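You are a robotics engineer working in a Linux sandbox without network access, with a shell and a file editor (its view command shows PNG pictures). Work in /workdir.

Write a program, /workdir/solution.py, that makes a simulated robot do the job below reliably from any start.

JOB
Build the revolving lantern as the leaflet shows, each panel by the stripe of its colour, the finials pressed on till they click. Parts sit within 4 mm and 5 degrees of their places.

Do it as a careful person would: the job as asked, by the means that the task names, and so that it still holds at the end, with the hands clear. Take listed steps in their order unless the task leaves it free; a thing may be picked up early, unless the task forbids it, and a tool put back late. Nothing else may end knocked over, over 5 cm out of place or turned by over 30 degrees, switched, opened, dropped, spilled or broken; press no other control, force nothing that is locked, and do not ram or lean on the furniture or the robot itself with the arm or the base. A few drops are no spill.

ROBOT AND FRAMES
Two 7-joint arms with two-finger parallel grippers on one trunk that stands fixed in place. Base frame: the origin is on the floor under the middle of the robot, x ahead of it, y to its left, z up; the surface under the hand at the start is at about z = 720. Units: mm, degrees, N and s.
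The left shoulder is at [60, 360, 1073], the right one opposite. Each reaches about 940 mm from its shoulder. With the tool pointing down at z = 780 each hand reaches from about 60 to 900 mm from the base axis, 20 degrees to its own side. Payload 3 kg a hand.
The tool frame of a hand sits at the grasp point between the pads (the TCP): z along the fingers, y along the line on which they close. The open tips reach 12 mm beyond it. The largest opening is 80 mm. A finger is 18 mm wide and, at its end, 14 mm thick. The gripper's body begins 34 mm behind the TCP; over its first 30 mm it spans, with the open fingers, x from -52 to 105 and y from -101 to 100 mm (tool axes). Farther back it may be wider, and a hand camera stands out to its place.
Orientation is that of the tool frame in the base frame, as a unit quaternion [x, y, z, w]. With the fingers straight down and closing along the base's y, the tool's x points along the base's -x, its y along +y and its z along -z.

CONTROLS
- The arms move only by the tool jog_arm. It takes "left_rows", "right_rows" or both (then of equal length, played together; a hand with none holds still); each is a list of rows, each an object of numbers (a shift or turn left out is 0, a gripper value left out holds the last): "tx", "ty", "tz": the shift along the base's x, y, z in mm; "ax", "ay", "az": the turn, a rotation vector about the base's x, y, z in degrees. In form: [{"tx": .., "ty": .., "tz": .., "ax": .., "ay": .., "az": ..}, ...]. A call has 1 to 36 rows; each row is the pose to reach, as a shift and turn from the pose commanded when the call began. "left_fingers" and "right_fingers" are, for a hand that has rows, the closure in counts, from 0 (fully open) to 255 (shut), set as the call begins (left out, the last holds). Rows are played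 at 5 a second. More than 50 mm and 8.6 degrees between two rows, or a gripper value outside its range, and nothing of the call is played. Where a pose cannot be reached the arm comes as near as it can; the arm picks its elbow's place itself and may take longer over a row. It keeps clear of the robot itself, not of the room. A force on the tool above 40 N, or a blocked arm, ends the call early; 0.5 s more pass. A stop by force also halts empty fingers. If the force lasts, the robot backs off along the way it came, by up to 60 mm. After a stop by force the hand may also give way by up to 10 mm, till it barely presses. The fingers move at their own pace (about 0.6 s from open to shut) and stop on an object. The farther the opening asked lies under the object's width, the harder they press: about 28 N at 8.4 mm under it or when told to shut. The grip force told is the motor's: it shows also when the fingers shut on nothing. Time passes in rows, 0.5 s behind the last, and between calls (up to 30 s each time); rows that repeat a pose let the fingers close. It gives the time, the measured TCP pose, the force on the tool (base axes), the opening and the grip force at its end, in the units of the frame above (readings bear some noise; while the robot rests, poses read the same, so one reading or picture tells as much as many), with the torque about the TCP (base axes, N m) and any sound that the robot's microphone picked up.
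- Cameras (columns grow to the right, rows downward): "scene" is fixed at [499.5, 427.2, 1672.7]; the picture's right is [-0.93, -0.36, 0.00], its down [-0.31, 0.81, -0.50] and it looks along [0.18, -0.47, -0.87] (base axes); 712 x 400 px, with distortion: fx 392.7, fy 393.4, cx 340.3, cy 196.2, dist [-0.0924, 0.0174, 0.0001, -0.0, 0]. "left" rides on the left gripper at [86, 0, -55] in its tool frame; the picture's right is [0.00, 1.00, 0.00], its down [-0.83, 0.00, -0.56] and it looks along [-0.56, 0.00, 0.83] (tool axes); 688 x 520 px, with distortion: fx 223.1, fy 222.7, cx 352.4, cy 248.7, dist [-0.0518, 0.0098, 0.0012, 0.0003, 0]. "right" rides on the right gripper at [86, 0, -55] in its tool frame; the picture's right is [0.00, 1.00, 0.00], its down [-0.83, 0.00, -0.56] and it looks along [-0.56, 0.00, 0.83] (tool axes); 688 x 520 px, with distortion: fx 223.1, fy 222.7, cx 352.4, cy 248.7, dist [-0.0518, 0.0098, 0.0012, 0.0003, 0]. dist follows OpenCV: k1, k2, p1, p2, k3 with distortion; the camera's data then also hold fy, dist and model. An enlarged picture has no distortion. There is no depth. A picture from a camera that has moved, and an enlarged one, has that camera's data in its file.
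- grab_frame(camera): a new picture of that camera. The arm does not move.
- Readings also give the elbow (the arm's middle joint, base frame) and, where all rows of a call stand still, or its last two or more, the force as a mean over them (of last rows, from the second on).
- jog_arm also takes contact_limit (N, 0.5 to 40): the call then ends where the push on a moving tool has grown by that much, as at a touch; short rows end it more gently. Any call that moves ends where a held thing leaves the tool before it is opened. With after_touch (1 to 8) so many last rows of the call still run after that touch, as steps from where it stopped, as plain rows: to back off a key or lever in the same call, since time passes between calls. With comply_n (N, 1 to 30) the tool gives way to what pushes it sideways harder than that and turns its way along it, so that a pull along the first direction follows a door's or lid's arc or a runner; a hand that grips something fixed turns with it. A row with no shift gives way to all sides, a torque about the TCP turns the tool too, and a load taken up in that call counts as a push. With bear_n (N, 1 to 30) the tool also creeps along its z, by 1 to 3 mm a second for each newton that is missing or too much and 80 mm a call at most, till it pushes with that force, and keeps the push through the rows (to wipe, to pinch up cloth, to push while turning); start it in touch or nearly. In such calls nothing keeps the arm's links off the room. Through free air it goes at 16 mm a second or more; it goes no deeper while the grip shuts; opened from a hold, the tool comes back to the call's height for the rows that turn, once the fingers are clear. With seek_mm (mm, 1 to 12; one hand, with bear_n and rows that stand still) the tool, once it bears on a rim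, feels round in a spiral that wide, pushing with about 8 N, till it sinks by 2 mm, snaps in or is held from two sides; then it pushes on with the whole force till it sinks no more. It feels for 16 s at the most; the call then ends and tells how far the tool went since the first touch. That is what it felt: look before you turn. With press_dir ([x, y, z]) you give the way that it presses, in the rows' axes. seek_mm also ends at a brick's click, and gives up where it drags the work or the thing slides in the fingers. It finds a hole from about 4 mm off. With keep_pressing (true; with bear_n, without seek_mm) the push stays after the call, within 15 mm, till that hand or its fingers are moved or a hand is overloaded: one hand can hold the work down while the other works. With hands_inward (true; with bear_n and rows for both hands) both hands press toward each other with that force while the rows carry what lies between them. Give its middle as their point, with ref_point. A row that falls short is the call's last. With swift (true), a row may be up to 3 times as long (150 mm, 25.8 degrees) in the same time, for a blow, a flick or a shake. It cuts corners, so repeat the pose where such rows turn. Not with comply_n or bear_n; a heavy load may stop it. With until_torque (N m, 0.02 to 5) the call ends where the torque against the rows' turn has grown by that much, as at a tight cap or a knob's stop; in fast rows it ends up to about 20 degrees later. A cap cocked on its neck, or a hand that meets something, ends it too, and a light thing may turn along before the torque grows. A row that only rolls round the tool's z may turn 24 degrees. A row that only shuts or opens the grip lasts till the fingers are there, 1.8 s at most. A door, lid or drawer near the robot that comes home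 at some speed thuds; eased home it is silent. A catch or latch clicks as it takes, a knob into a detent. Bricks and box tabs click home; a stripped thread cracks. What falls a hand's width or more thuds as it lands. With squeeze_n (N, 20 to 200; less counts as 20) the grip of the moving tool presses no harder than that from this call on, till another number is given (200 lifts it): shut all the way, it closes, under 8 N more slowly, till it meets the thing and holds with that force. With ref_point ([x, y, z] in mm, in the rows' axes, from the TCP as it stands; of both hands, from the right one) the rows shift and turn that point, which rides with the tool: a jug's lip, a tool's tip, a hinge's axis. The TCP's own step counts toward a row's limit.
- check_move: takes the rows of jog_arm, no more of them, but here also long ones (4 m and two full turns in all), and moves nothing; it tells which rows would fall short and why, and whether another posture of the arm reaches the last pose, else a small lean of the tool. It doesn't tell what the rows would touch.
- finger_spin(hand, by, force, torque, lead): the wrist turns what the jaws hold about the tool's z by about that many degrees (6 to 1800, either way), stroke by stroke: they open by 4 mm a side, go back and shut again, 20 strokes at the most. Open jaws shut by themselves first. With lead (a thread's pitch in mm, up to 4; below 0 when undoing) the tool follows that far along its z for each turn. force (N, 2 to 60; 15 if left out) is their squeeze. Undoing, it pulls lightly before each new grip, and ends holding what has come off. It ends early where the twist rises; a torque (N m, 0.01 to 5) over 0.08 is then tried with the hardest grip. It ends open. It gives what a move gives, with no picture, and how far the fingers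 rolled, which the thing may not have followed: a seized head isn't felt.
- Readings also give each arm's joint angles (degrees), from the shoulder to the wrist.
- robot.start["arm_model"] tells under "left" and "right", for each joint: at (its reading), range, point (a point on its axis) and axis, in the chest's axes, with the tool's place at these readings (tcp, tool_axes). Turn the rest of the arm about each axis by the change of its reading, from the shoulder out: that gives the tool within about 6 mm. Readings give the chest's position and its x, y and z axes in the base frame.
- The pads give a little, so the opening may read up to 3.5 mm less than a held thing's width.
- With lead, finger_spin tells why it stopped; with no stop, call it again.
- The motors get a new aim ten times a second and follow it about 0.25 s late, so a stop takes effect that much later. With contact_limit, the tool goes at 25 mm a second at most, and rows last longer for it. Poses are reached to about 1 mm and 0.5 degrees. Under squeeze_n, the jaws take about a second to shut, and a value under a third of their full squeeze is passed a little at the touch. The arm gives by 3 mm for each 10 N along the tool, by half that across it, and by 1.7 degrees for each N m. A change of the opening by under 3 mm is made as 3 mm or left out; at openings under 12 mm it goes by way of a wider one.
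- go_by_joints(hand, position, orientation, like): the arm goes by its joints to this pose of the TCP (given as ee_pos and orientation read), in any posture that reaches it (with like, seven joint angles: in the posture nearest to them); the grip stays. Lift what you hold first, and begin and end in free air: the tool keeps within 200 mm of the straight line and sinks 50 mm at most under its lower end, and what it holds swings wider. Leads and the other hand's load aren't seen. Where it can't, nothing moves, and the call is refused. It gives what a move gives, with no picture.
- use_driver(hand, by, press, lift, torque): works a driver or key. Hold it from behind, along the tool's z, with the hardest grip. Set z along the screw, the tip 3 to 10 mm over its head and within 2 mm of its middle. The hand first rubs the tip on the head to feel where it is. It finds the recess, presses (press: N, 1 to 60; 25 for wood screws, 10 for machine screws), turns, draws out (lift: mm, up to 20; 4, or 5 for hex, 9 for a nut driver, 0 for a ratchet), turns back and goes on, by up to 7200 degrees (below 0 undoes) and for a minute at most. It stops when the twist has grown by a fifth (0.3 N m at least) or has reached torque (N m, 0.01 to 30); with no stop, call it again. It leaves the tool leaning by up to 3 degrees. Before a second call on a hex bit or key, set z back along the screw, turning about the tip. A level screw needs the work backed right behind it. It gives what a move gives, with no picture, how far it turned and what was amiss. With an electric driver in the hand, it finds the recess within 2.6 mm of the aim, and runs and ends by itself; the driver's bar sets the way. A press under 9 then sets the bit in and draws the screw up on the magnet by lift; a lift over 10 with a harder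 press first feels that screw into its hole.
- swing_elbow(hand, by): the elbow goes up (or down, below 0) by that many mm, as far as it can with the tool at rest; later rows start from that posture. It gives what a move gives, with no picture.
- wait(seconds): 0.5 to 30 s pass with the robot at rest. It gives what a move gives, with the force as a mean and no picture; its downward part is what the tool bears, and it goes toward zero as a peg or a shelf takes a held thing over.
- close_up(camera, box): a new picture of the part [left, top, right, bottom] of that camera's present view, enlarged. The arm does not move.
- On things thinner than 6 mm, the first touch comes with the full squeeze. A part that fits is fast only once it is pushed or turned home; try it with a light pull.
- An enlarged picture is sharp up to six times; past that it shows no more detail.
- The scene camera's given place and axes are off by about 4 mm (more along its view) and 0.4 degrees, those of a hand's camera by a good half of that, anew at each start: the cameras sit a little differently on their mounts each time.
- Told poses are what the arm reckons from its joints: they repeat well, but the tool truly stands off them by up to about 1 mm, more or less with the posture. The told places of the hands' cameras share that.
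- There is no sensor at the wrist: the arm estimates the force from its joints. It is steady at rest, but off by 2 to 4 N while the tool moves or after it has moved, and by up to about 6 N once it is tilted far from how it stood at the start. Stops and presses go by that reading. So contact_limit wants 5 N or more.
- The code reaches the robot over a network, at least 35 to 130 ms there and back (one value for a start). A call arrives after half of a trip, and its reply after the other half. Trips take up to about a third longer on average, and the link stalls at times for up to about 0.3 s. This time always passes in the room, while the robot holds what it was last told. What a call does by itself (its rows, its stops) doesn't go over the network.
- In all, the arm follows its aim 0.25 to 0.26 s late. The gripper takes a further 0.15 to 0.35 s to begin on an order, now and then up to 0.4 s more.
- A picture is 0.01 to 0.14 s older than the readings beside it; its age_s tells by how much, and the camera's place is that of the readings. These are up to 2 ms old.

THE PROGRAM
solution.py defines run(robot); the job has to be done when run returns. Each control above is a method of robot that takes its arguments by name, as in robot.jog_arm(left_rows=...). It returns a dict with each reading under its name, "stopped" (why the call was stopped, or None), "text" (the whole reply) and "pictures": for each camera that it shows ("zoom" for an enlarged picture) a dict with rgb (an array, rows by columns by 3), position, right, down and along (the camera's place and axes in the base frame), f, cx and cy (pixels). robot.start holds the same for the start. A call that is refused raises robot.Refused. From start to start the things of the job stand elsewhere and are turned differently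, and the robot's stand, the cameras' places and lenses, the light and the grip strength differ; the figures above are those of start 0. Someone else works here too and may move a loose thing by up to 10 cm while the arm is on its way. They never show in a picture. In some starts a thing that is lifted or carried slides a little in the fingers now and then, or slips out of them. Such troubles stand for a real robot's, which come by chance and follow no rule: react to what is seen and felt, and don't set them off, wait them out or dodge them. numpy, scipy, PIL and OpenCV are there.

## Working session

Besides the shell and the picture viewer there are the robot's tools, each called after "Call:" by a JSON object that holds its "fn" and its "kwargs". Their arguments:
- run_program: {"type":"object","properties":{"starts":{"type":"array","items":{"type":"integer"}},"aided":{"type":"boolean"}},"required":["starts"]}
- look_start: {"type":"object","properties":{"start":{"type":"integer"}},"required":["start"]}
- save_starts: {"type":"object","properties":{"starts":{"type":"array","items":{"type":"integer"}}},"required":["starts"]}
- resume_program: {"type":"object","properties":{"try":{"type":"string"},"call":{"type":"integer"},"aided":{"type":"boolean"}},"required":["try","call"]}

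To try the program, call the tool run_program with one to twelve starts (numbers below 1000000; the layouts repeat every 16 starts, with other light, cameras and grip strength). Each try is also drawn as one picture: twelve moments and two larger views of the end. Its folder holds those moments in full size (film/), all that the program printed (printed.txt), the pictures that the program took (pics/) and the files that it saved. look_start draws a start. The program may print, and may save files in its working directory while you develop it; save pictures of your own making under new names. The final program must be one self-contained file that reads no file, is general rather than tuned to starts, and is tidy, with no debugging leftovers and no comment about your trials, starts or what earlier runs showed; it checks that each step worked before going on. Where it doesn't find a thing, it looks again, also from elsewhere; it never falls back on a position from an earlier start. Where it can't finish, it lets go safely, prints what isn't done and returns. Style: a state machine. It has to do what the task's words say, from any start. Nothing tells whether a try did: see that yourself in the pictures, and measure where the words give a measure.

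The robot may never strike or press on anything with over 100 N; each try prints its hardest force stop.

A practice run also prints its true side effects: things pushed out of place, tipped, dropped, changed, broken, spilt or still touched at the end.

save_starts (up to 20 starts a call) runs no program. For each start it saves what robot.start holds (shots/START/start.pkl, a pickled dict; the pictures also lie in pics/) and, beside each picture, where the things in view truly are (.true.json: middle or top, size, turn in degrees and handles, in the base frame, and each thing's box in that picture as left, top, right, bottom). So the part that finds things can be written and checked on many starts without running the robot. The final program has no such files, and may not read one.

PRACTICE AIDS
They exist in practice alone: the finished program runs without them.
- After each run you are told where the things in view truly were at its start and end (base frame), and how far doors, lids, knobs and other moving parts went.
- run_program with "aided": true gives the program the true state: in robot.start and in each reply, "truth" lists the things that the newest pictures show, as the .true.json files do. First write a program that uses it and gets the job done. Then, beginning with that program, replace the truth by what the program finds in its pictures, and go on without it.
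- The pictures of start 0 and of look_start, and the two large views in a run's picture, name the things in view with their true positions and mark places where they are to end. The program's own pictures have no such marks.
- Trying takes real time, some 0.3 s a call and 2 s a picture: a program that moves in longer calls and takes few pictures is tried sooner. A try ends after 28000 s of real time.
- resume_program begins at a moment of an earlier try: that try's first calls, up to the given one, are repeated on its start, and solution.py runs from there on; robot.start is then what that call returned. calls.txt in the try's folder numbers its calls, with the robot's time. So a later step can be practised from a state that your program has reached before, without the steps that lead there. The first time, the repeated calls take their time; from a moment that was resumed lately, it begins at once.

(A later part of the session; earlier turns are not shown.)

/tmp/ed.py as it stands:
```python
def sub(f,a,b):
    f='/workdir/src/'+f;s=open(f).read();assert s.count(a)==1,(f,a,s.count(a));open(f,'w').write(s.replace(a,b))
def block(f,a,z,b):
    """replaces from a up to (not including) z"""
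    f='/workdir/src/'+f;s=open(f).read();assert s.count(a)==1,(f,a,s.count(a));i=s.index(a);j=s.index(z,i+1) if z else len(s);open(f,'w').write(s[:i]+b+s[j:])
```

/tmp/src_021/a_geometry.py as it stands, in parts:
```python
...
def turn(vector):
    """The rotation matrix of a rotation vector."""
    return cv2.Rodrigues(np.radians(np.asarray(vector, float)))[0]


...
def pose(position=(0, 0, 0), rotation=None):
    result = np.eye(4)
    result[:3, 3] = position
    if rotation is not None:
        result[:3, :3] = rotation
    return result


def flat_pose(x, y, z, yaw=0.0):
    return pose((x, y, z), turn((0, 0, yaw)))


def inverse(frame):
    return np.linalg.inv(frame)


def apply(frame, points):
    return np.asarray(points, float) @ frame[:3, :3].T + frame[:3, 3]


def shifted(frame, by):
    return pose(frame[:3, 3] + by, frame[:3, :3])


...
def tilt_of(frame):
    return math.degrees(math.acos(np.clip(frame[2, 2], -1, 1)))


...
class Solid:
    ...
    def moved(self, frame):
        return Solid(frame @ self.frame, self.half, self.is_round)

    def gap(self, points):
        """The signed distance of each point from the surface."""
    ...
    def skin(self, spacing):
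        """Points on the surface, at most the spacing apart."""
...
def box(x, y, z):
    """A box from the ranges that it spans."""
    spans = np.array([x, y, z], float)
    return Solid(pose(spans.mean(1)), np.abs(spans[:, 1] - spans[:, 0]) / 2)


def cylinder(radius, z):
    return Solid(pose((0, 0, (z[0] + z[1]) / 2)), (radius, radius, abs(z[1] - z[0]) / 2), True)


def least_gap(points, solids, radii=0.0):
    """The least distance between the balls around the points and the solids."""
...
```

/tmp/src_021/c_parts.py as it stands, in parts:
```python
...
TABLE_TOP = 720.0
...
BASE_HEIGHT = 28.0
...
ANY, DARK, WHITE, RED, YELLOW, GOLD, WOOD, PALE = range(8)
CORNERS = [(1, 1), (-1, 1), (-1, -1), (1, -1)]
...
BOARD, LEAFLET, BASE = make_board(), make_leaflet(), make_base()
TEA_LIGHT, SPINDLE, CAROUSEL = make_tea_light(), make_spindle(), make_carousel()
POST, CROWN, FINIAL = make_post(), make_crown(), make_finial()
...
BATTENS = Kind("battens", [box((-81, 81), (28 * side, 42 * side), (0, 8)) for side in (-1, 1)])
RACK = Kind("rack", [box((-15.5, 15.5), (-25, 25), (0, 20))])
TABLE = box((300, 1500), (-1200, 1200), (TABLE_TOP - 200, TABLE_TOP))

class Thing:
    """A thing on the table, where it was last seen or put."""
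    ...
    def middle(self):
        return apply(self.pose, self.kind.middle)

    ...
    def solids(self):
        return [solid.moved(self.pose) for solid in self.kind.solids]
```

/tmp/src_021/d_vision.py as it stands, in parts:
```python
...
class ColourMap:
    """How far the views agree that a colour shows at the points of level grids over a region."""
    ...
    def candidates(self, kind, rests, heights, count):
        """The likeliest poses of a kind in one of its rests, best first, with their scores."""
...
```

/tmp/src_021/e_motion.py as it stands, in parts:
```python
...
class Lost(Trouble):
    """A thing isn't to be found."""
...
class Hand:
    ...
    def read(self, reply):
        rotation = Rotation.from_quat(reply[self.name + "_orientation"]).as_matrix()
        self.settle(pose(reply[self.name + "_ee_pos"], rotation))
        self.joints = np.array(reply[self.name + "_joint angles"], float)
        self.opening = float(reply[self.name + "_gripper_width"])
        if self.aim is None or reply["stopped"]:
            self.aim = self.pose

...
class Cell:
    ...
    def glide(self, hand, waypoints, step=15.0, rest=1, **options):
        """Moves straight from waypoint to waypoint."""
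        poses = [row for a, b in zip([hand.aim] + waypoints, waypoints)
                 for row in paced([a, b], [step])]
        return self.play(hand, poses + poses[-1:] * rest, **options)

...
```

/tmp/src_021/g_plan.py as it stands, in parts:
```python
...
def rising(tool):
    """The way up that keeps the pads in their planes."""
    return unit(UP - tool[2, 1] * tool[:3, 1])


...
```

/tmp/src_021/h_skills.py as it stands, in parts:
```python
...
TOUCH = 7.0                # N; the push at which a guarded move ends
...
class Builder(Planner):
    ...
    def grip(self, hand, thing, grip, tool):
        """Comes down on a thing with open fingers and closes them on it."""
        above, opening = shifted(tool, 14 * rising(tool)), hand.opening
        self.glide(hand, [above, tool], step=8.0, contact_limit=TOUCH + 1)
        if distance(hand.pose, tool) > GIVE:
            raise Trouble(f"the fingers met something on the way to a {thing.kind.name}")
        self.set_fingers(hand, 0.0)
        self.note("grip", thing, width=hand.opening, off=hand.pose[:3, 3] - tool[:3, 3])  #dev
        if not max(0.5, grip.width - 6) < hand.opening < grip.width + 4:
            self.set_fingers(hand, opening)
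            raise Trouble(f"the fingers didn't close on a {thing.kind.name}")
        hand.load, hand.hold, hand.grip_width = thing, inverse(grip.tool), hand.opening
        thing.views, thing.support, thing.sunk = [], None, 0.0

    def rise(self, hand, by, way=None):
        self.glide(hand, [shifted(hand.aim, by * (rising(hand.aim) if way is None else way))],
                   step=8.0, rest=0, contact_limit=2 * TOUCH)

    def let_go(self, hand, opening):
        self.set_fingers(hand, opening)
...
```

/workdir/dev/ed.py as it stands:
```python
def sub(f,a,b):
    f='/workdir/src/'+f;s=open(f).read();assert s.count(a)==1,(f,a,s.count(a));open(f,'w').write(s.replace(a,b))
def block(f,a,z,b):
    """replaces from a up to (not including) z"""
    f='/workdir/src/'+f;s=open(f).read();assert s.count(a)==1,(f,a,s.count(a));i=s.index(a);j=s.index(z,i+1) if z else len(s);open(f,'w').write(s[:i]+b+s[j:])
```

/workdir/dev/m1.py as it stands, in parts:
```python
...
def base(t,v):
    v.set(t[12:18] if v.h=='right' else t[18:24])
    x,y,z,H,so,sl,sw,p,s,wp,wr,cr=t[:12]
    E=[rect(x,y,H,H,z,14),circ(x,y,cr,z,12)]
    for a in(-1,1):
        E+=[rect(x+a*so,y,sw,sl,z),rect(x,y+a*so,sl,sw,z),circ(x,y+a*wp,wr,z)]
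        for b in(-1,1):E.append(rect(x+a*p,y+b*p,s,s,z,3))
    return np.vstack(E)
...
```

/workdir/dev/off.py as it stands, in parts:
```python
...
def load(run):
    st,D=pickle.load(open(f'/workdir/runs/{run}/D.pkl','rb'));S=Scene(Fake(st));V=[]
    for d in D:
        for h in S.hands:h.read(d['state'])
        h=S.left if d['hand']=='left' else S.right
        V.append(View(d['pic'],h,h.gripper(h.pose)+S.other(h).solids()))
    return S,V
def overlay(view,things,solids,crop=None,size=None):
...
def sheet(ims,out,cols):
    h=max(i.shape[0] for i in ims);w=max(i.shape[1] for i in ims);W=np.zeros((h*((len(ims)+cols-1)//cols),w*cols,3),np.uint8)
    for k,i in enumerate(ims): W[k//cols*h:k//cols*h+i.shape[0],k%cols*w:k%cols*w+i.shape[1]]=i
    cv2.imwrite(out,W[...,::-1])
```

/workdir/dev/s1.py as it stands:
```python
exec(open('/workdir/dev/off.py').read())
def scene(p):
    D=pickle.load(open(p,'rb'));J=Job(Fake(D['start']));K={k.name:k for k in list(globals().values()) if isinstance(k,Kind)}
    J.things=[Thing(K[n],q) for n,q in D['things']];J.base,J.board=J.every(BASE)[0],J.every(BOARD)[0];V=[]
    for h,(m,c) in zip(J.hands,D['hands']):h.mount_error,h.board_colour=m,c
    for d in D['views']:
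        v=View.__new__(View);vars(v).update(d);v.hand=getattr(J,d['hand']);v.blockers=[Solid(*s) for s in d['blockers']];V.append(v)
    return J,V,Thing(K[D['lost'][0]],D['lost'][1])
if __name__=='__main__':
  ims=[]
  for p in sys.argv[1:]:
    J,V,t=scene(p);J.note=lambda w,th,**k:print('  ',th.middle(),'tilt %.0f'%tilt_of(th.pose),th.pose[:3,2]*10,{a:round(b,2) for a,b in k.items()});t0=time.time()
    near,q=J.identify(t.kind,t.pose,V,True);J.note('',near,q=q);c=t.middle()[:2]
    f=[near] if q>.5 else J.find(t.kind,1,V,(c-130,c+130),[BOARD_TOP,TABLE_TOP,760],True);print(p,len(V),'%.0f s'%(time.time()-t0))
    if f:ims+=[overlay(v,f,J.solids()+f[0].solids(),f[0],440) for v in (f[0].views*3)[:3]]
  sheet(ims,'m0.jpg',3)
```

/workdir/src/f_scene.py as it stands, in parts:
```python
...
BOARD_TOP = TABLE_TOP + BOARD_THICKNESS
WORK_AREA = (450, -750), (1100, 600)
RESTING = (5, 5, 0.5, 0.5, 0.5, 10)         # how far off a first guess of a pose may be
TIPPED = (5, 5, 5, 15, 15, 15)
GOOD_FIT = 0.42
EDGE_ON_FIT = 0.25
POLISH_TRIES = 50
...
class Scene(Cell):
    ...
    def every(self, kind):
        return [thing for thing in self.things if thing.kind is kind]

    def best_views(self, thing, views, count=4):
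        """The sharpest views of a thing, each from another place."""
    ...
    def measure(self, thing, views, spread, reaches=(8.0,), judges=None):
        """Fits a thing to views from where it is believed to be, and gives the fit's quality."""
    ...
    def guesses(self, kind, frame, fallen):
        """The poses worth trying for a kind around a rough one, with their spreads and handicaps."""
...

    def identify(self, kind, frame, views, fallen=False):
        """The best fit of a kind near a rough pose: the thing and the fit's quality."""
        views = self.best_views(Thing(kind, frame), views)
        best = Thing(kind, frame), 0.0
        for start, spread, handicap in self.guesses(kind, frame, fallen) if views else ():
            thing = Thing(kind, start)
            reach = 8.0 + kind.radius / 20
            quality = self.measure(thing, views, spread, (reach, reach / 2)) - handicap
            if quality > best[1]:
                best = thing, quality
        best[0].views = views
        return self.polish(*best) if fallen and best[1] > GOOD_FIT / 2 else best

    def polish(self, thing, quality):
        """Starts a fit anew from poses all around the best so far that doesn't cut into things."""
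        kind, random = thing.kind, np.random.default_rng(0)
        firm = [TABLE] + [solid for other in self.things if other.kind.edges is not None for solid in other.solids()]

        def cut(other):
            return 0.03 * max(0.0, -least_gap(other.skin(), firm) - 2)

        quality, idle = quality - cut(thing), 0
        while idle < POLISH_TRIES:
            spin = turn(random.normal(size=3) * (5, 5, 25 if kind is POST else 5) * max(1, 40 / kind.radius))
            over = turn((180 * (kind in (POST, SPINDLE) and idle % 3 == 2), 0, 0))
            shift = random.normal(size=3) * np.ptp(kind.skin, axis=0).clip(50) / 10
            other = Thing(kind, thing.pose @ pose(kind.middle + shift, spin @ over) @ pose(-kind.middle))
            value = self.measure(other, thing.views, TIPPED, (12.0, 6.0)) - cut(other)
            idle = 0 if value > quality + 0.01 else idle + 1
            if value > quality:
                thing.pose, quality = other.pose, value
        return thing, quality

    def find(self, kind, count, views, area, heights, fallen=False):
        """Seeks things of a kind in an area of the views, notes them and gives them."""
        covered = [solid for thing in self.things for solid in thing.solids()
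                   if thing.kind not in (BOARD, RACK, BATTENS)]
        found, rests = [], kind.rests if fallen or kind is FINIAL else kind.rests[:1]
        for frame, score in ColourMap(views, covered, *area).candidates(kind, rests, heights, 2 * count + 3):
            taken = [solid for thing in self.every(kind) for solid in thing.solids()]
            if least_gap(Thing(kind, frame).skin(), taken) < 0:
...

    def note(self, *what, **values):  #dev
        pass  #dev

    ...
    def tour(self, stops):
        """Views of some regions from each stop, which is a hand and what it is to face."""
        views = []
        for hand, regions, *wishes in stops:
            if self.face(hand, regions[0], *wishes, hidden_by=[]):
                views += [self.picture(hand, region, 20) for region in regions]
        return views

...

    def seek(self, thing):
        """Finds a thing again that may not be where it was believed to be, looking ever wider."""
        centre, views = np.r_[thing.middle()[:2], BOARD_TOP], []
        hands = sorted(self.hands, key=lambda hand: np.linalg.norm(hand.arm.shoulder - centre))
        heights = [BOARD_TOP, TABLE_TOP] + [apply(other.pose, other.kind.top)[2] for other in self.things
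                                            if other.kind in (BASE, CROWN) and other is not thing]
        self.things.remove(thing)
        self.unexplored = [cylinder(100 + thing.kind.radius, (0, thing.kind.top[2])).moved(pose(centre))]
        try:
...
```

```bash
cd /workdir && python - <<'E'
exec(open('/workdir/dev/ed.py').read())
block('f_scene.py','    def identify(self','    def note(self','''    def identify(self, kind, frame, views, fallen=False):
        """The best fit of a kind near a rough pose: the thing and the fit's quality."""
        views = self.best_views(Thing(kind, frame), views)
        best = Thing(kind, frame), 0.0
        for start, spread, handicap in self.guesses(kind, frame, fallen) if len(views) > fallen else ():
            thing = Thing(kind, start)
            reach = 8.0 + kind.radius / 20
            quality = self.measure(thing, views, spread, (reach, reach / 2)) - handicap
            if quality > best[1]:
                best = thing, quality
        best[0].views = views
        return self.polish(*best) if fallen and best[1] > GOOD_FIT / 2 else best

    def oddness(self, thing):
        """A handicap for a pose that cuts into things, floats, lies off the table or is hardly seen."""
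        firm = [solid for other in self.things if other.kind.edges is not None for solid in other.solids()]
        beyond = np.abs(apply(inverse(self.board.pose), thing.middle())[:2]) - TABLE_SPAN
        faults = [-least_gap(thing.skin(), [TABLE] + firm) - 2, least_gap(thing.skin(), self.solids()) - 4, *beyond]
        return 0.03 * np.maximum(faults, 0).sum() + (len(self.best_views(thing, thing.views)) < 2)

    def polish(self, thing, quality):
        """Starts a fit anew from poses all around the best so far that isn't odd."""
        kind, random = thing.kind, np.random.default_rng(0)
        quality, idle = quality - self.oddness(thing), 0
        while idle < POLISH_TRIES * (1 if quality > GOOD_FIT / 2 else 0.2):
            spin = turn(random.normal(size=3) * (5, 5, 25 if kind is POST else 5) * max(1, 40 / kind.radius))
            over = turn((180 * (kind in (POST, SPINDLE) and idle % 3 == 2), 0, 0))
            shift = random.normal(size=3) * np.ptp(kind.skin, axis=0).clip(50) / 10
            other = Thing(kind, thing.pose @ pose(kind.middle + shift, spin @ over) @ pose(-kind.middle))
            other.views = thing.views
            value = self.measure(other, thing.views, TIPPED, (12.0, 6.0))
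            value -= self.oddness(other) if value > quality else 0.0
            idle = 0 if value > quality + 0.01 else idle + 1
            if value > quality:
                thing.pose, quality = other.pose, value
        return thing, quality

    def sightings(self, kind, count, views, area, heights, fallen=False):
        """Things of a kind that may be in an area of the views and aren't known, with their qualities."""
        seen_past = [BOARD, RACK, BATTENS] + [BASE] * fallen + [CROWN] * (fallen and RED not in kind.inner[:, 3])
        covered = [solid for thing in self.things if thing.kind not in seen_past for solid in thing.solids()]
        rests = kind.rests if fallen or kind is FINIAL else kind.rests[:1]
        for frame, _ in ColourMap(views, covered, *area).candidates(kind, rests, heights, count):
            taken = [solid for thing in self.every(kind) for solid in thing.solids()]
            if least_gap(Thing(kind, frame).skin(), taken) >= 0:
                thing, quality = self.identify(kind, frame, views, fallen)
                self.note("find", thing, score=_, quality=quality)  #dev
                if least_gap(thing.skin(), taken) > -1.5:
                    yield thing, quality

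    def find(self, kind, count, views, area, heights):
        """Seeks things of a kind in an area of the views, notes them and gives them."""
        found = []
        for thing, quality in self.sightings(kind, 2 * count + 3, views, area, heights):
            if quality > GOOD_FIT:
                found.append(thing)
                self.things.append(thing)
                if len(found) == count:
                    break
        return found

''')
block('f_scene.py','    def seek(self',None,'''    def spot(self, thing, views, span):
        """The best fit for a missing thing within a span of where it was, lying or standing."""
        centre = thing.middle()[:2]
        heights = [BOARD_TOP, TABLE_TOP] + [apply(other.pose, other.kind.top)[2] for other in self.things
                                            if other.kind in (BASE, CROWN)]
        best = self.identify(thing.kind, thing.pose, views, True)
        self.note("find", best[0], quality=best[1])  #dev
        others = self.sightings(thing.kind, 6, views, (centre - span, centre + span), heights, True)
        while best[1] < SURE_FIT and (other := next(others, None)):
            best = max(best, other, key=lambda sighting: sighting[1])
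        return best

    def seek(self, thing):
        """Finds a thing again that may not be where it was believed to be, looking ever wider."""
        centre, views = np.r_[thing.middle()[:2], BOARD_TOP], []
        hands = sorted(self.hands, key=lambda hand: np.linalg.norm(hand.arm.shoulder - centre))
        self.things.remove(thing)
        self.unexplored = [cylinder(100 + thing.kind.radius, (0, thing.kind.top[2])).moved(pose(centre))]
        try:
            for span, hand in ((130, hands[0]), (260, hands[0]), (260, hands[1]), (450, hands[0])):
                region = centre + [(x * span, y * span, 0) for x, y in CORNERS]
                core = centre + (region - centre) * 90 / span
                views += self.tour([(hand, [core, region], azimuth + span / 4, elevation, 190 + span / 2)
                                    for azimuth, elevation in ((150, 60), (40, 75), (-90, 65))])
                found, quality = self.spot(thing, views, span)
                if quality > GOOD_FIT + 0.05:
                    self.note("found", found, views=found.views, q=quality)  #dev
                    thing.pose, thing.views, thing.in_doubt = found.pose, found.views, False
                    return
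        finally:
            self.things.append(thing)
            self.unexplored = []
        raise Lost(f"a {thing.kind.name} is lost")


''')
sub('f_scene.py','GOOD_FIT = 0.42\n','GOOD_FIT, SURE_FIT = 0.42, 0.58\n')
sub('f_scene.py','RESTING = (5,','TABLE_SPAN = 230, 580                       # from the middle of the board\nRESTING = (5,')
E
cat > dev/s2.py <<'E'
exec(open('/workdir/dev/s1.py').read().split("if __name__")[0])
for p in sys.argv[1:]:
    J,V,t=scene(p);D=pickle.load(open(p,'rb'));B=J.base.pose[:3,3];t0=time.time();old=Thing(t.kind,D['found'])
    f,q=J.spot(t,V,D['span'])
    print(p[19:-4],t.kind.name,D['span'],'old',old.middle()-B,'%.0f'%tilt_of(old.pose),'new',f.middle()-B,'%.0f'%tilt_of(f.pose),'q%.2f'%q,len(f.views),'%.0fs'%(time.time()-t0),flush=True)
E
F=(/tmp/seek/*.pkl); (timeout 570 python dev/s2.py ${F[@]:0:17} >/tmp/y1 2>&1 & timeout 570 python dev/s2.py ${F[@]:17} > /tmp/y2 2>&1; wait); cat /tmp/y1 /tmp/y2
```

```text
100_108 post 130 old [-181.8  134.3    7.8] 90 new [-181.8  134.3    7.8] 90 q0.69 3 6s
100_51 post 130 old [-145.   300.    78.9] 0 new [-145.   300.    78.6] 0 q0.79 3 10s
100_80 post 130 old [-103.2  203.3   78.1] 0 new [-103.3  203.3   77.9] 0 q0.77 2 5s
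101_130 post 130 old [-75.7  39.2  35.2] 90 new [-75.7  39.2  35.1] 90 q0.73 3 6s
101_53 post 130 old [-145.2  249.5   78.9] 0 new [-145.3  249.5   79.4] 0 q0.72 3 8s
101_80 post 130 old [ 28.  -13.5  35.3] 90 new [  9.4 -15.3  37.4] 89 q0.37 3 25s
103_118 post 260 old [ 77.3 440.2  31.4] 115 new [ 91.4 447.1  11.2] 77 q0.42 3 9s
103_135 post 130 old [-144.1  307.5   79.2] 6 new [-144.   307.4   79.2] 6 q0.77 3 5s
103_156 post 260 old [-157.3  273.6   75.1] 160 new [-140.6  264.5   64.1] 139 q0.34 2 14s
103_170 post 130 old [-154.4  273.3   83.8] 20 new [-154.4  273.3   83.8] 20 q0.76 3 5s
103_51 post 130 old [-144.9  249.8   79.3] 0 new [-145.4  249.8   78. ] 0 q0.78 3 14s
103_80 post 130 old [-144.9  249.7   79.3] 0 new [-144.8  249.8   79.3] 0 q0.77 3 10s
104_46 spindle 130 old [-87.2 328.3  60.2] 0 new [-87.1 328.4  60.3] 0 q0.64 3 5s
104_72 spindle 130 old [-92.6 257.4   5.1] 91 new [-92.5 257.    5.6] 91 q0.73 3 6s
105_145 post 450 old [-238.9 -417.4   27.7] 116 new [-189.2  -22.9  201.2] 102 q0.04 4 11s
105_162 finial 130 old [-154.3   45.8   10.6] 1 new [-154.3   45.8   10.6] 1 q0.87 3 3s
105_211 post 450 old [-472.9 -779.3   24.4] 119 new [-445.7 -780.2   43.6] 122 q0.18 2 26s
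105_236 post 260 old [-540.6 -995.9   85.3] 131 new [-436.8 -823.9   15.3] 85 q0.13 4 16s
105_273 post 450 old [-360.4 -584.1   32.1] 115 new [-540.8 -996.2   83.1] 141 q0.06 4 10s
105_48 post 130 old [-178.7    7.5    7.8] 90 new [-179.5    7.5    8.2] 90 q0.63 3 7s
105_78 post 130 old [-173.9   -0.1    8.1] 90 new [-173.7   -0.     7.8] 90 q0.66 3 6s
105_98 finial 130 old [-158.5   38.2   10.4] 2 new [-158.5   38.2   10.4] 2 q0.81 3 5s
107_103 post 130 old [-144.    92.7   13.6] 96 new [-143.9   92.3   13.7] 96 q0.67 3 6s
107_124 finial 130 old [-104.6   78.4    6.5] 89 new [-104.6   78.4    6.5] 89 q0.78 3 4s
107_144 finial 260 old [-211.  -191.1   -5.4] 97 new [-29.8  77.8  35.1] 93 q0.31 4 18s
107_167 red panel 130 old [ -50.  -358.2   54.8] 4 new [ -49.8 -358.3   54.9] 5 q0.51 3 8s
107_177 yellow panel 130 old [ -31.2 -309.8   57.7] 16 new [ -31.2 -309.8   57.7] 16 q0.67 3 5s
107_197 post 130 old [-188.2   47.3    7.2] 90 new [-187.9   47.3    7.4] 90 q0.56 3 35s
107_222 post 130 old [-130.1  -32.4    6.9] 90 new [-130.1  -32.4    6.9] 90 q0.65 3 9s
107_238 post 130 old [-134.2  -29.3    6.9] 90 new [-134.2  -29.3    6.9] 90 q0.59 3 4s
107_47 post 130 old [-181.3   69.1    4.8] 90 new [-181.3   69.1    4.8] 90 q0.54 3 33s
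107_75 tea light 260 old [-476.2   46.1   -0.4] 170 new [-217.8   38.7   -3. ] 136 q0.07 4 10s
107_84 finial 130 old [-129.7  101.    14.9] 39 new [-126.7  102.1    6.9] 87 q0.84 3 5s
108_52 spindle 130 old [-152.9  353.8   85.2] 8 new [-152.9  353.3   82.3] 8 q0.59 3 6s
108_69 post 130 old [-148.3  358.5   78.9] 7 new [-148.3  358.5   78.9] 7 q0.61 3 5s
110_82 post 450 old [ 438.8 -268.5   82. ] 59 new [-63.3  33.4 274.6] 1 q0.09 4 11s
111_48 tea light 130 old [ -57.5 -155.3   16.4] 92 new [ -57.6 -155.3   16. ] 92 q0.54 3 25s
```

```bash
cd /workdir && cat > dev/s3.py <<'E'
exec(open('/workdir/dev/s1.py').read().split("if __name__")[0])
ims=[]
for p in sys.argv[1:]:
    p=f'/tmp/seek/021_start{p}.pkl';J,V,t=scene(p);D=pickle.load(open(p,'rb'));B=J.base.pose[:3,3];t0=time.time();old=Thing(t.kind,D['found'])
    J.note=lambda w,th,**k:print('  ',th.middle()-B,'tilt %.0f'%tilt_of(th.pose),th.pose[:3,2]*10,{a:round(b,2) for a,b in k.items()},'odd %.2f'%J.oddness(th))
    if '110' in p:V=V[:6];D['span']=130
    f,q=J.spot(t,V,D['span']);old.views=J.best_views(old,V);print(p,'old',old.middle()-B,J.measure(old,old.views,RESTING,()),J.oddness(old))
    if '110' in p:old=Thing(POST,flat_pose(*B+(-30,-44,28),0)@POST.rests[1])
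    ims+=[overlay(v,[old],J.solids()+old.solids(),old,500) for v in (J.best_views(old,V)*3)[:3]]
sheet(ims,'/tmp/m.png',3)
E
python dev/s3.py 101_80 110_82 107_144
```

```text
   [-62.2 -15.5 273. ] tilt 1 [ 0.1 -0.1 10. ] {'quality': 0.0} odd 2.08
   [  9.4 -15.3  37.4] tilt 89 [-10.   -0.2   0.1] {'score': 0.62, 'quality': np.float64(0.37)} odd 0.02
   [ 16.4 -16.   27.4] tilt 89 [-10.   -0.4   0.1] {'score': 0.61, 'quality': np.float64(0.21)} odd 0.25
   [ 29.5 -17.8  32.5] tilt 90 [-10.   -0.3  -0. ] {'score': 0.56, 'quality': np.float64(0.34)} odd 0.09
   [-30.2 -16.   46.1] tilt 81 [-9.9  0.2  1.6] {'score': 0.47, 'quality': np.float64(0.3)} odd 0.00
   [-17.8 -19.2  33.4] tilt 95 [ 9.9  0.6 -0.9] {'score': 0.46, 'quality': np.float64(0.09)} odd 0.21
   [-55.4 -16.   57.1] tilt 122 [ 8.5 -0.  -5.2] {'score': 0.43, 'quality': np.float64(0.18)} odd 0.35
/tmp/seek/021_start101_80.pkl old [ 28.  -13.5  35.3] 0.49618100304662516 0.012676886413373384
   [-61.2  34.8 274.8] tilt 1 [ 0.1  0.2 10. ] {'quality': 0.0} odd 2.08
   [-56.7  36.2 111.7] tilt 174 [-1.1 -0.1 -9.9] {'score': 0.42, 'quality': np.float64(0.36)} odd 0.01
   [-13.9 -67.4  83.3] tilt 158 [-0.  -3.7 -9.3] {'score': 0.39, 'quality': np.float64(0.28)} odd 0.00
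   [-28.9 -43.9  39.9] tilt 88 [ 3.7 -9.3  0.3] {'score': 0.38, 'quality': np.float64(0.39)} odd 0.00
   [-29.1 -44.4  37.2] tilt 91 [ 3.6 -9.3 -0.1] {'score': 0.35, 'quality': np.float64(0.41)} odd 0.00
   [-29.1 -43.9  37.9] tilt 90 [ 3.6 -9.3 -0. ] {'score': 0.35, 'quality': np.float64(0.4)} odd 0.00
   [ -8.9 -87.1  67.3] tilt 1 [-0.2  0.1 10. ] {'score': 0.35, 'quality': np.float64(0.12)} odd 0.11
/tmp/seek/021_start110_82.pkl old [ 438.8 -268.5   82. ] 0.0 9.628120754788823
   [-139.1   98.2    8.9] tilt 87 [ 5.3 -8.5  0.4] {'quality': np.float64(0.1)} odd 0.07
   [15.6 79.3 32.3] tilt 91 [-10.   -0.1  -0.2] {'score': 0.63, 'quality': np.float64(0.3)} odd 0.00
   [-29.7  79.6  31.6] tilt 88 [-10.   -0.    0.3] {'score': 0.63, 'quality': np.float64(0.29)} odd 0.00
   [-29.8  77.8  35.1] tilt 93 [10.  -0.1 -0.5] {'score': 0.62, 'quality': np.float64(0.31)} odd 0.00
   [25.  74.6 25. ] tilt 93 [10.   0.  -0.5] {'score': 0.57, 'quality': np.float64(0.29)} odd 0.20
   [ 30.3 -66.5  23.9] tilt 87 [10.   0.   0.5] {'score': 0.56, 'quality': 0.0} odd 1.34
   [ 12.8 -66.5  23.9] tilt 87 [-9.9 -1.1  0.5] {'score': 0.52, 'quality': 0.0} odd 1.34
/tmp/seek/021_start107_144.pkl old [-211.  -191.1   -5.4] 0.6045607627393151 0.006717822005410312
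```

View /tmp/m.png

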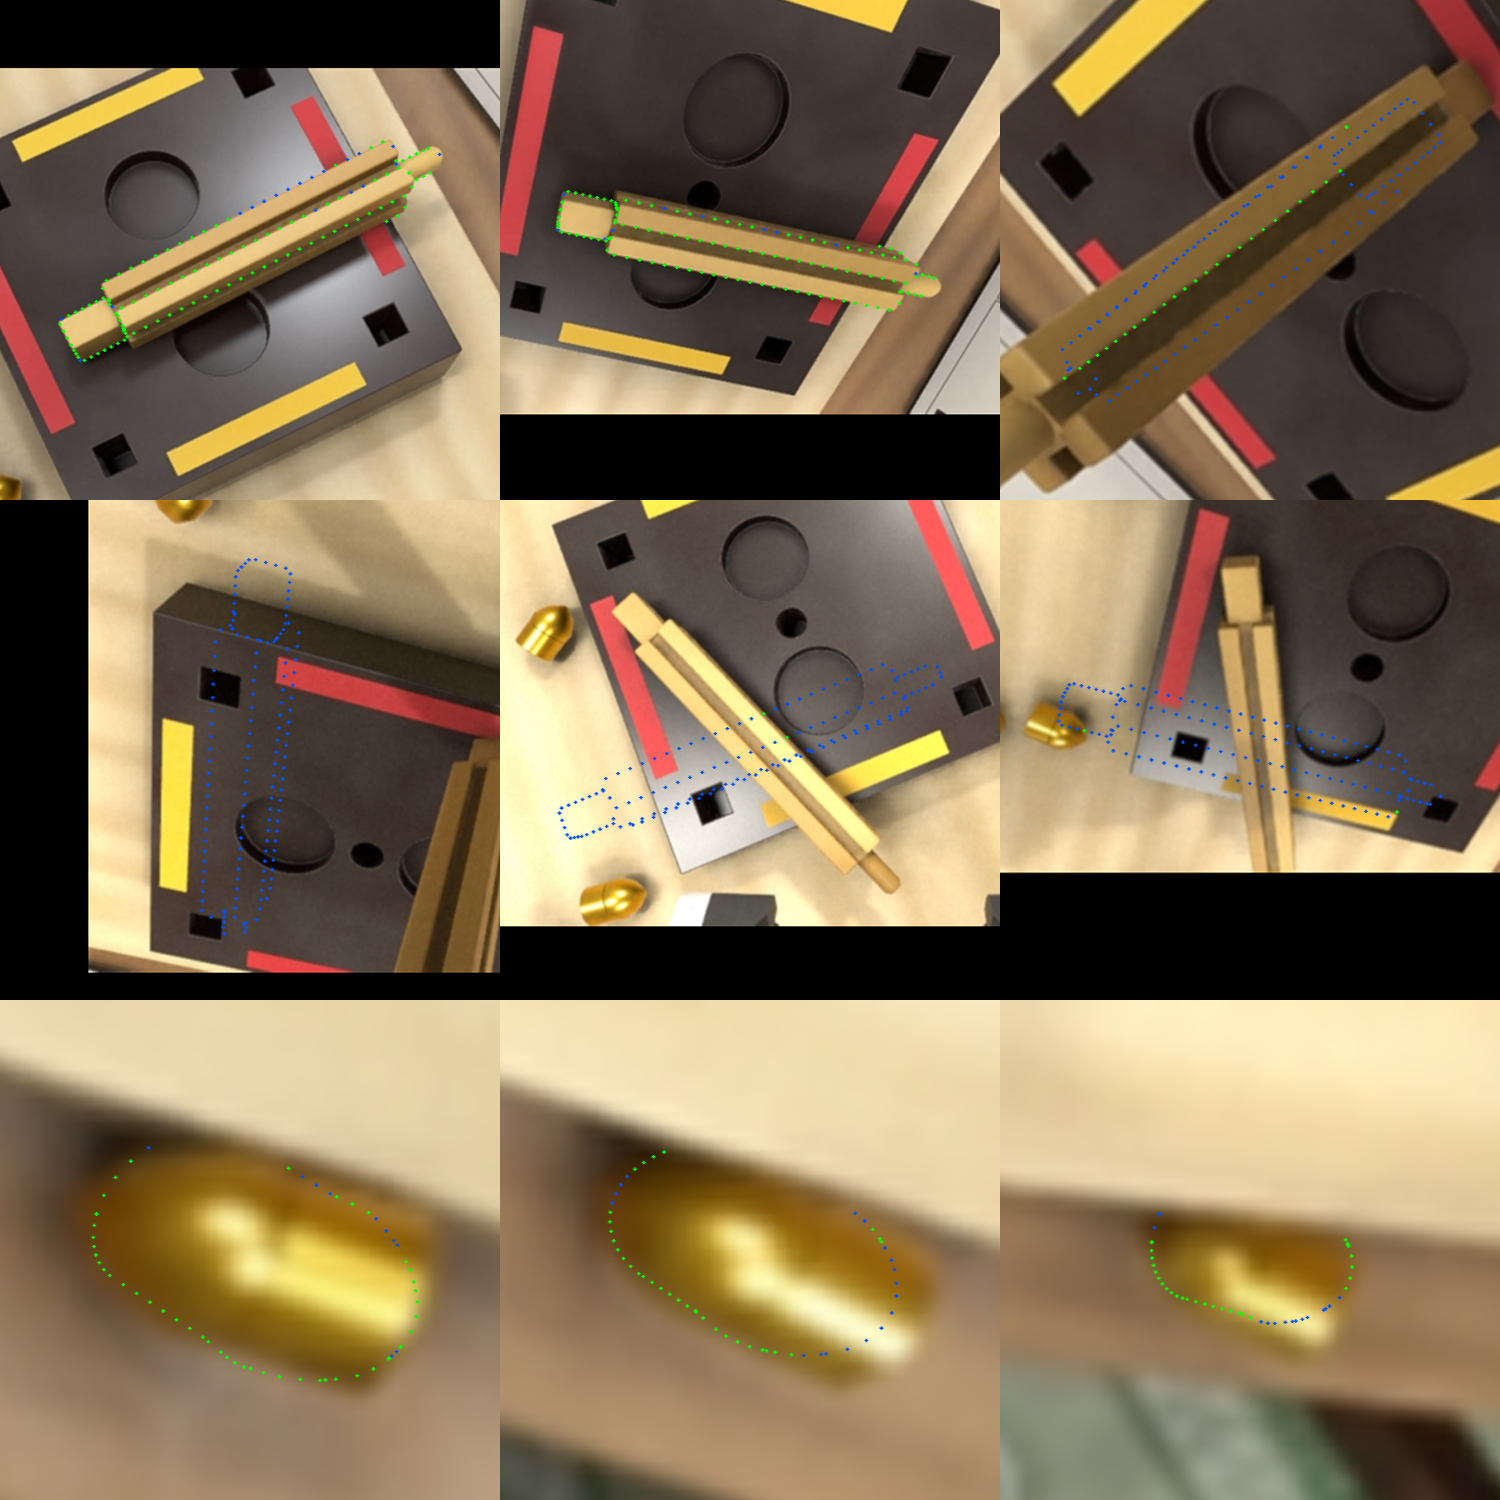

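```bash
cd /workdir && python - <<'E'
exec(open('/workdir/dev/ed.py').read())
sub('f_scene.py','''        seen_past = [BOARD, RACK, BATTENS] + [BASE] * fallen + [CROWN] * (fallen and RED not in kind.inner[:, 3])
        covered = [solid for thing in self.things if thing.kind not in seen_past for solid in thing.solids()]
''','''        low = [BOARD, RACK, BATTENS, BASE] + [CROWN] * (RED not in kind.inner[:, 3])
        covered = [solid for thing in self.things if thing.kind not in low for solid in thing.solids()]
        covered += [stripe.moved(base.pose) for base in self.every(BASE) for stripe in STRIPES]
''')
sub('c_parts.py','''TABLE = box(''','''STRIPES = [box((64, 78), (-42, 42), (26, BASE_HEIGHT)).moved(flat_pose(0, 0, 0, 90 * i)) for i in range(4)]
TABLE = box(''')
sub('f_scene.py','''        self.unexplored = [cylinder(100 + thing.kind.radius, (0, thing.kind.top[2])).moved(pose(centre))]
''','''        height = min(BASE_HEIGHT + thing.kind.top[2], thing.skin()[:, 2].max() - BOARD_TOP)
        self.unexplored = [cylinder(100 + thing.kind.radius, (0, max(height, thing.kind.top[2]))).moved(pose(centre))]
''')
block('f_scene.py','                views += self.tour([(hand, [core, region]','        finally:','''                fresh = self.tour([(hand, [core, region], azimuth + span / 4, elevation, 190 + span / 2)
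                                   for azimuth, elevation in ((150, 60), (40, 75), (-90, 65))])
                views += fresh
                for chosen in (views, fresh) if views != fresh else (views,):
                    found, quality = self.spot(thing, chosen, span)
                    if quality > GOOD_FIT + 0.05:
                        self.note("found", found, views=found.views, q=quality)  #dev
                        thing.pose, thing.views, thing.in_doubt = found.pose, found.views, False
                        return
''')
s=open('dev/s2.py').read().replace("    f,q=J.spot(t,V,D['span'])\n","    f,q=J.spot(t,V,D['span'])\n    if q<.47 and len(V)>6:f,q=J.spot(t,V[6:12],260);print('  fresh',end=' ')\n");open('dev/s2.py','w').write(s)
E
(python dev/s2.py /tmp/seek/*{101_80,110_82,107_144}.pkl > /tmp/y1 & python dev/s2.py /tmp/seek/*{103_118,103_156,101_130}.pkl >/tmp/y2; wait); cat /tmp/y1 /tmp/y2;  grep -v "^#[0-9]* \(around\) " runs/021_start103/log.txt | sed -n '/DROP 3/,$p' | cut -c1-130 | head -40
```

```text
101_80 post 130 old [ 28.  -13.5  35.3] 90 new [ 27.6 -14.5  39.7] 90 q0.47 3 26s
  fresh 110_82 post 450 old [ 438.8 -268.5   82. ] 59 new [-29.2 -43.8  36.7] 90 q0.61 3 18s
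107_144 finial 260 old [-211.  -191.1   -5.4] 97 new [-211.  -191.1   -5.4] 97 q0.61 3 7s
  fresh 103_118 post 260 old [ 77.3 440.2  31.4] 115 new [-195.3  251.6  155. ] 60 q0.45 3 42s
  fresh 103_156 post 260 old [-157.3  273.6   75.1] 160 new [-140.6  264.5   64.1] 139 q0.34 2 27s
101_130 post 130 old [-75.7  39.2  35.2] 90 new [-75.7  39.2  35.3] 90 q0.73 3 6s
#96 PRINT Trouble: DROP 3 at [-145.  249.  277.].
#96 recover
#104 elbow by 20.58 left 6.03
#109 find post [-144.6  249.3  276.9] tilt 0 quality 0.00
#109 find post [-154.1  273.5   83.3] tilt 20 score 0.72 quality 0.76
#109 find post [-141.   267.8  125.2] tilt 8 score 0.60 quality 0.37
#109 find post [-192.7  344.7   39.4] tilt 103 score 0.60 quality 0.36
#109 find post [-186.4  347.8   64.1] tilt 69 score 0.52 quality 0.14
#118 find post [-154.   254.7  272.5] tilt 13 quality 0.23
#118 find post [ 77.3 440.2  31.4] tilt 115 score 0.61 quality 0.64
#118 found post [ 77.3 440.2  31.4] tilt 115
#135 find post [-144.1  307.5   79.2] tilt 6 quality 0.77
#135 found post [-144.1  307.5   79.2] tilt 6
#135 unblock
#135 task post [ 77.3 440.2  31.4] tilt 115 left c20.2 to [-182.6  -41.1   10.4] tilt 90 z [ 0.6 -0.9 -9.9] [-0.  -4.2 -9.1] t=242
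#138 confirm quality 0.02 moved [0.3 1.8 0.1]
#147 find post [ 77.3 440.2  31.4] tilt 115 quality 0.00
#147 find post [-15.  333.6  61.1] tilt 106 score 0.29 quality 0.08
#147 find post [-10.5 347.4  75.5] tilt 55 score 0.24 quality 0.10
#147 find post [-25.4 358.5  76.7] tilt 116 score 0.23 quality 0.12
#147 find post [ 42.8 337.7  47.2] tilt 112 score 0.22 quality 0.05
#147 find post [ 43.2 316.7  21.3] tilt 78 score 0.21 quality 0.07
#156 find post [ 77.3 440.2  31.4] tilt 115 quality 0.00
#156 find post [333.8 255.9  67.3] tilt 9 score 0.58 quality 0.33
#156 find post [-157.3  273.6   75.1] tilt 160 score 0.50 quality 0.76
#156 found post [-157.3  273.6   75.1] tilt 160
#156 unblock
#156 task post [-157.3  273.6   75.1] tilt 160 right c21.5 to [-103.6 -120.1   10.4] tilt 90 z [ 9.5 -1.8 -2.4] [-4.2  0.  -9.1] t
#159 confirm quality 0.35 moved [1.2 3.5 0. ]
#170 find post [-154.4  273.3   83.8] tilt 20 quality 0.76
#170 found post [-154.4  273.3   83.8] tilt 20
#170 task post [-154.4  273.3   83.8] tilt 20 right c4.0 to [-58.1 -57.9   8. ] tilt 1 z [ 1.3  0.2 -9.9] [-3.5  0.1 -9.4] t=326 r
#173 confirm quality 0.65 moved [0.2 0.3 0.1]
#175 grip width 18.90 off [0.2 0.3 0. ]
#176 PRINT RECOVERED 3
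#181 gauge q 0.72 fq 0.73 own [-0.3  0.4  0.6  0.4  0.3  1.9] whole [ 0.1 -0.7 -0.7 -0.4]
#184 gauge q 0.71 fq 0.73 own [-0.5 -0.2  0.3  0.8  0.2  1.6] whole [-0.4  0.1 -0.1  0.1]
#187 lined off [-1.  -0.2  1. ] turn [-0.   0.1  0.3]
#190 gauge q 0.75 fq 0.70 own [-0.2  0.1 -0.5  0.5 -0.   1.5] whole [ 0.4  0.  -0.   0.2]
#190 enter depth 5.04 F [-1.6  0.1  2.7]
```

```bash
cd /workdir && python - <<'E'
exec(open('/workdir/dev/ed.py').read())
block('f_scene.py','        for frame, _ in ColourMap','    def find(self','''        for frame, _ in ColourMap(views, covered, *area).candidates(kind, rests, heights, count):
            if not self.is_known(Thing(kind, frame)):
                thing, quality = self.identify(kind, frame, views, fallen)
                self.note("find", thing, score=_, quality=quality)  #dev
                if not self.is_known(thing):
                    yield thing, quality

    def is_known(self, thing):
        """Whether a thing takes much the same room as a known one of its kind."""
        gaps = [solid.gap(thing.skin()) for other in self.every(thing.kind) for solid in other.solids()]
        return bool(gaps) and np.mean(np.min(gaps, 0) < 2) > 0.25

''')
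E
sed -i "s/    if '110' in p:V=V\[:6\];D\['span'\]=130/    if '118' in p:V=V[:6];D['span']=130/; s/    if '110' in p:old=.*/    old=f/" dev/s3.py; python dev/s3.py 103_118 103_156
```

```text
   [-144.6  249.3  276.9] tilt 0 [ 0. -0. 10.] {'quality': 0.0} odd 2.08
   [-144.2  307.5   78.4] tilt 7 [-0.   1.2  9.9] {'score': 0.78, 'quality': np.float64(0.67)} odd 0.08
   [-154.1  273.6   83.2] tilt 20 [-1.4  3.2  9.4] {'score': 0.7, 'quality': np.float64(0.76)} odd 0.03
/tmp/seek/021_start103_118.pkl old [ 77.3 440.2  31.4] 0.5338074813339122 1.0681029644192563
   [ 77.3 440.2  31.4] tilt 115 [ 7.8  4.6 -4.2] {'quality': 0.0} odd 0.06
   [339.2 256.3  67.7] tilt 0 [ 0. -0. 10.] {'score': 0.58, 'quality': np.float64(0.21)} odd 4.52
   [-165.2  282.7   67.9] tilt 0 [ 0.  0. 10.] {'score': 0.5, 'quality': 0.0} odd 1.12
   [-140.6  264.5   64.1] tilt 139 [ 5.2 -4.  -7.5] {'score': 0.48, 'quality': np.float64(0.34)} odd 0.00
   [-145.2  280.2   79.9] tilt 0 [ 0.  0. 10.] {'score': 0.45, 'quality': 0.0} odd 1.00
   [288.7 261.7  57.1] tilt 142 [ 6.1 -0.8 -7.9] {'score': 0.45, 'quality': np.float64(-2.86)} odd 3.00
   [-180.2  275.2   51.1] tilt 55 [ 8.1 -1.1  5.7] {'score': 0.42, 'quality': 0.0} odd 1.24
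/tmp/seek/021_start103_156.pkl old [-157.3  273.6   75.1] 0.7650789182553346 1.0
```

```bash
cd /workdir && python - <<'E'
exec(open('/workdir/dev/ed.py').read())
block('f_scene.py','        gaps = [solid.gap(thing.skin()) for other','    def find(self','''        for other in self.every(thing.kind):
            gaps = np.min([solid.gap(thing.skin()) for solid in other.solids()], 0)
            if np.mean(gaps < 2) > 0.25 or np.linalg.norm(other.middle() - thing.middle()) < 14:
                return True
        return False

''')
sub('h_skills.py','''grip.width - 6) < hand.opening < grip.width + 4:''','''grip.width - 6) < hand.opening < grip.width + 2:''')
sub('h_skills.py','''    def rise(self, hand, by, way=None):
        self.glide(hand, [shifted(hand.aim, by * (rising(hand.aim) if way is None else way))],
                   step=8.0, rest=0, contact_limit=2 * TOUCH)
''','''    def rise(self, hand, by, way=None):
        """Lifts the hand, and tells whether nothing has held it back."""
        target = shifted(hand.aim, by * (rising(hand.aim) if way is None else way))
        return not self.glide(hand, [target], step=8.0, rest=0, contact_limit=2 * TOUCH)["stopped"]
''')
E
python dev/s3.py 103_118 | tail -3; grep -h "grip width" runs/021*/log.txt | awk '{print int($4*2)/2}' | sort -n | uniq -c | tr '\n' ';'; sed -n 1,95p src/a_geometry.py | grep -n "^def \|^[A-Z]"
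```

```text
   [-144.2  307.5   78.4] tilt 7 [-0.   1.2  9.9] {'score': 0.78, 'quality': np.float64(0.67)} odd 0.08
   [-154.1  273.6   83.2] tilt 20 [-1.4  3.2  9.4] {'score': 0.7, 'quality': np.float64(0.76)} odd 0.03
/tmp/seek/021_start103_118.pkl old [ 77.3 440.2  31.4] 0.5338074813339122 1.0681029644192563
      1 2.5;      2 6.5;      6 7;      3 18;     27 18.5;      1 21.5;      1 33;13:UP = np.array([0.0, 0.0, 1.0])
14:TOOL_DOWN = np.diag([-1.0, 1.0, -1.0])
17:def turn(vector):
22:def turn_vector(matrix):
26:def pose(position=(0, 0, 0), rotation=None):
34:def flat_pose(x, y, z, yaw=0.0):
38:def inverse(frame):
42:def apply(frame, points):
46:def shifted(frame, by):
50:def between(start, end, share):
56:def distance(a, b):
60:def angle_between(a, b):
64:def angles_from(rotation, frames):
70:def unit(vector):
74:def heading(vector):
78:def yaw_of(frame):
82:def tilt_of(frame):
86:def wrapped(angle, period=360.0):
90:def aligning(a, b):
```

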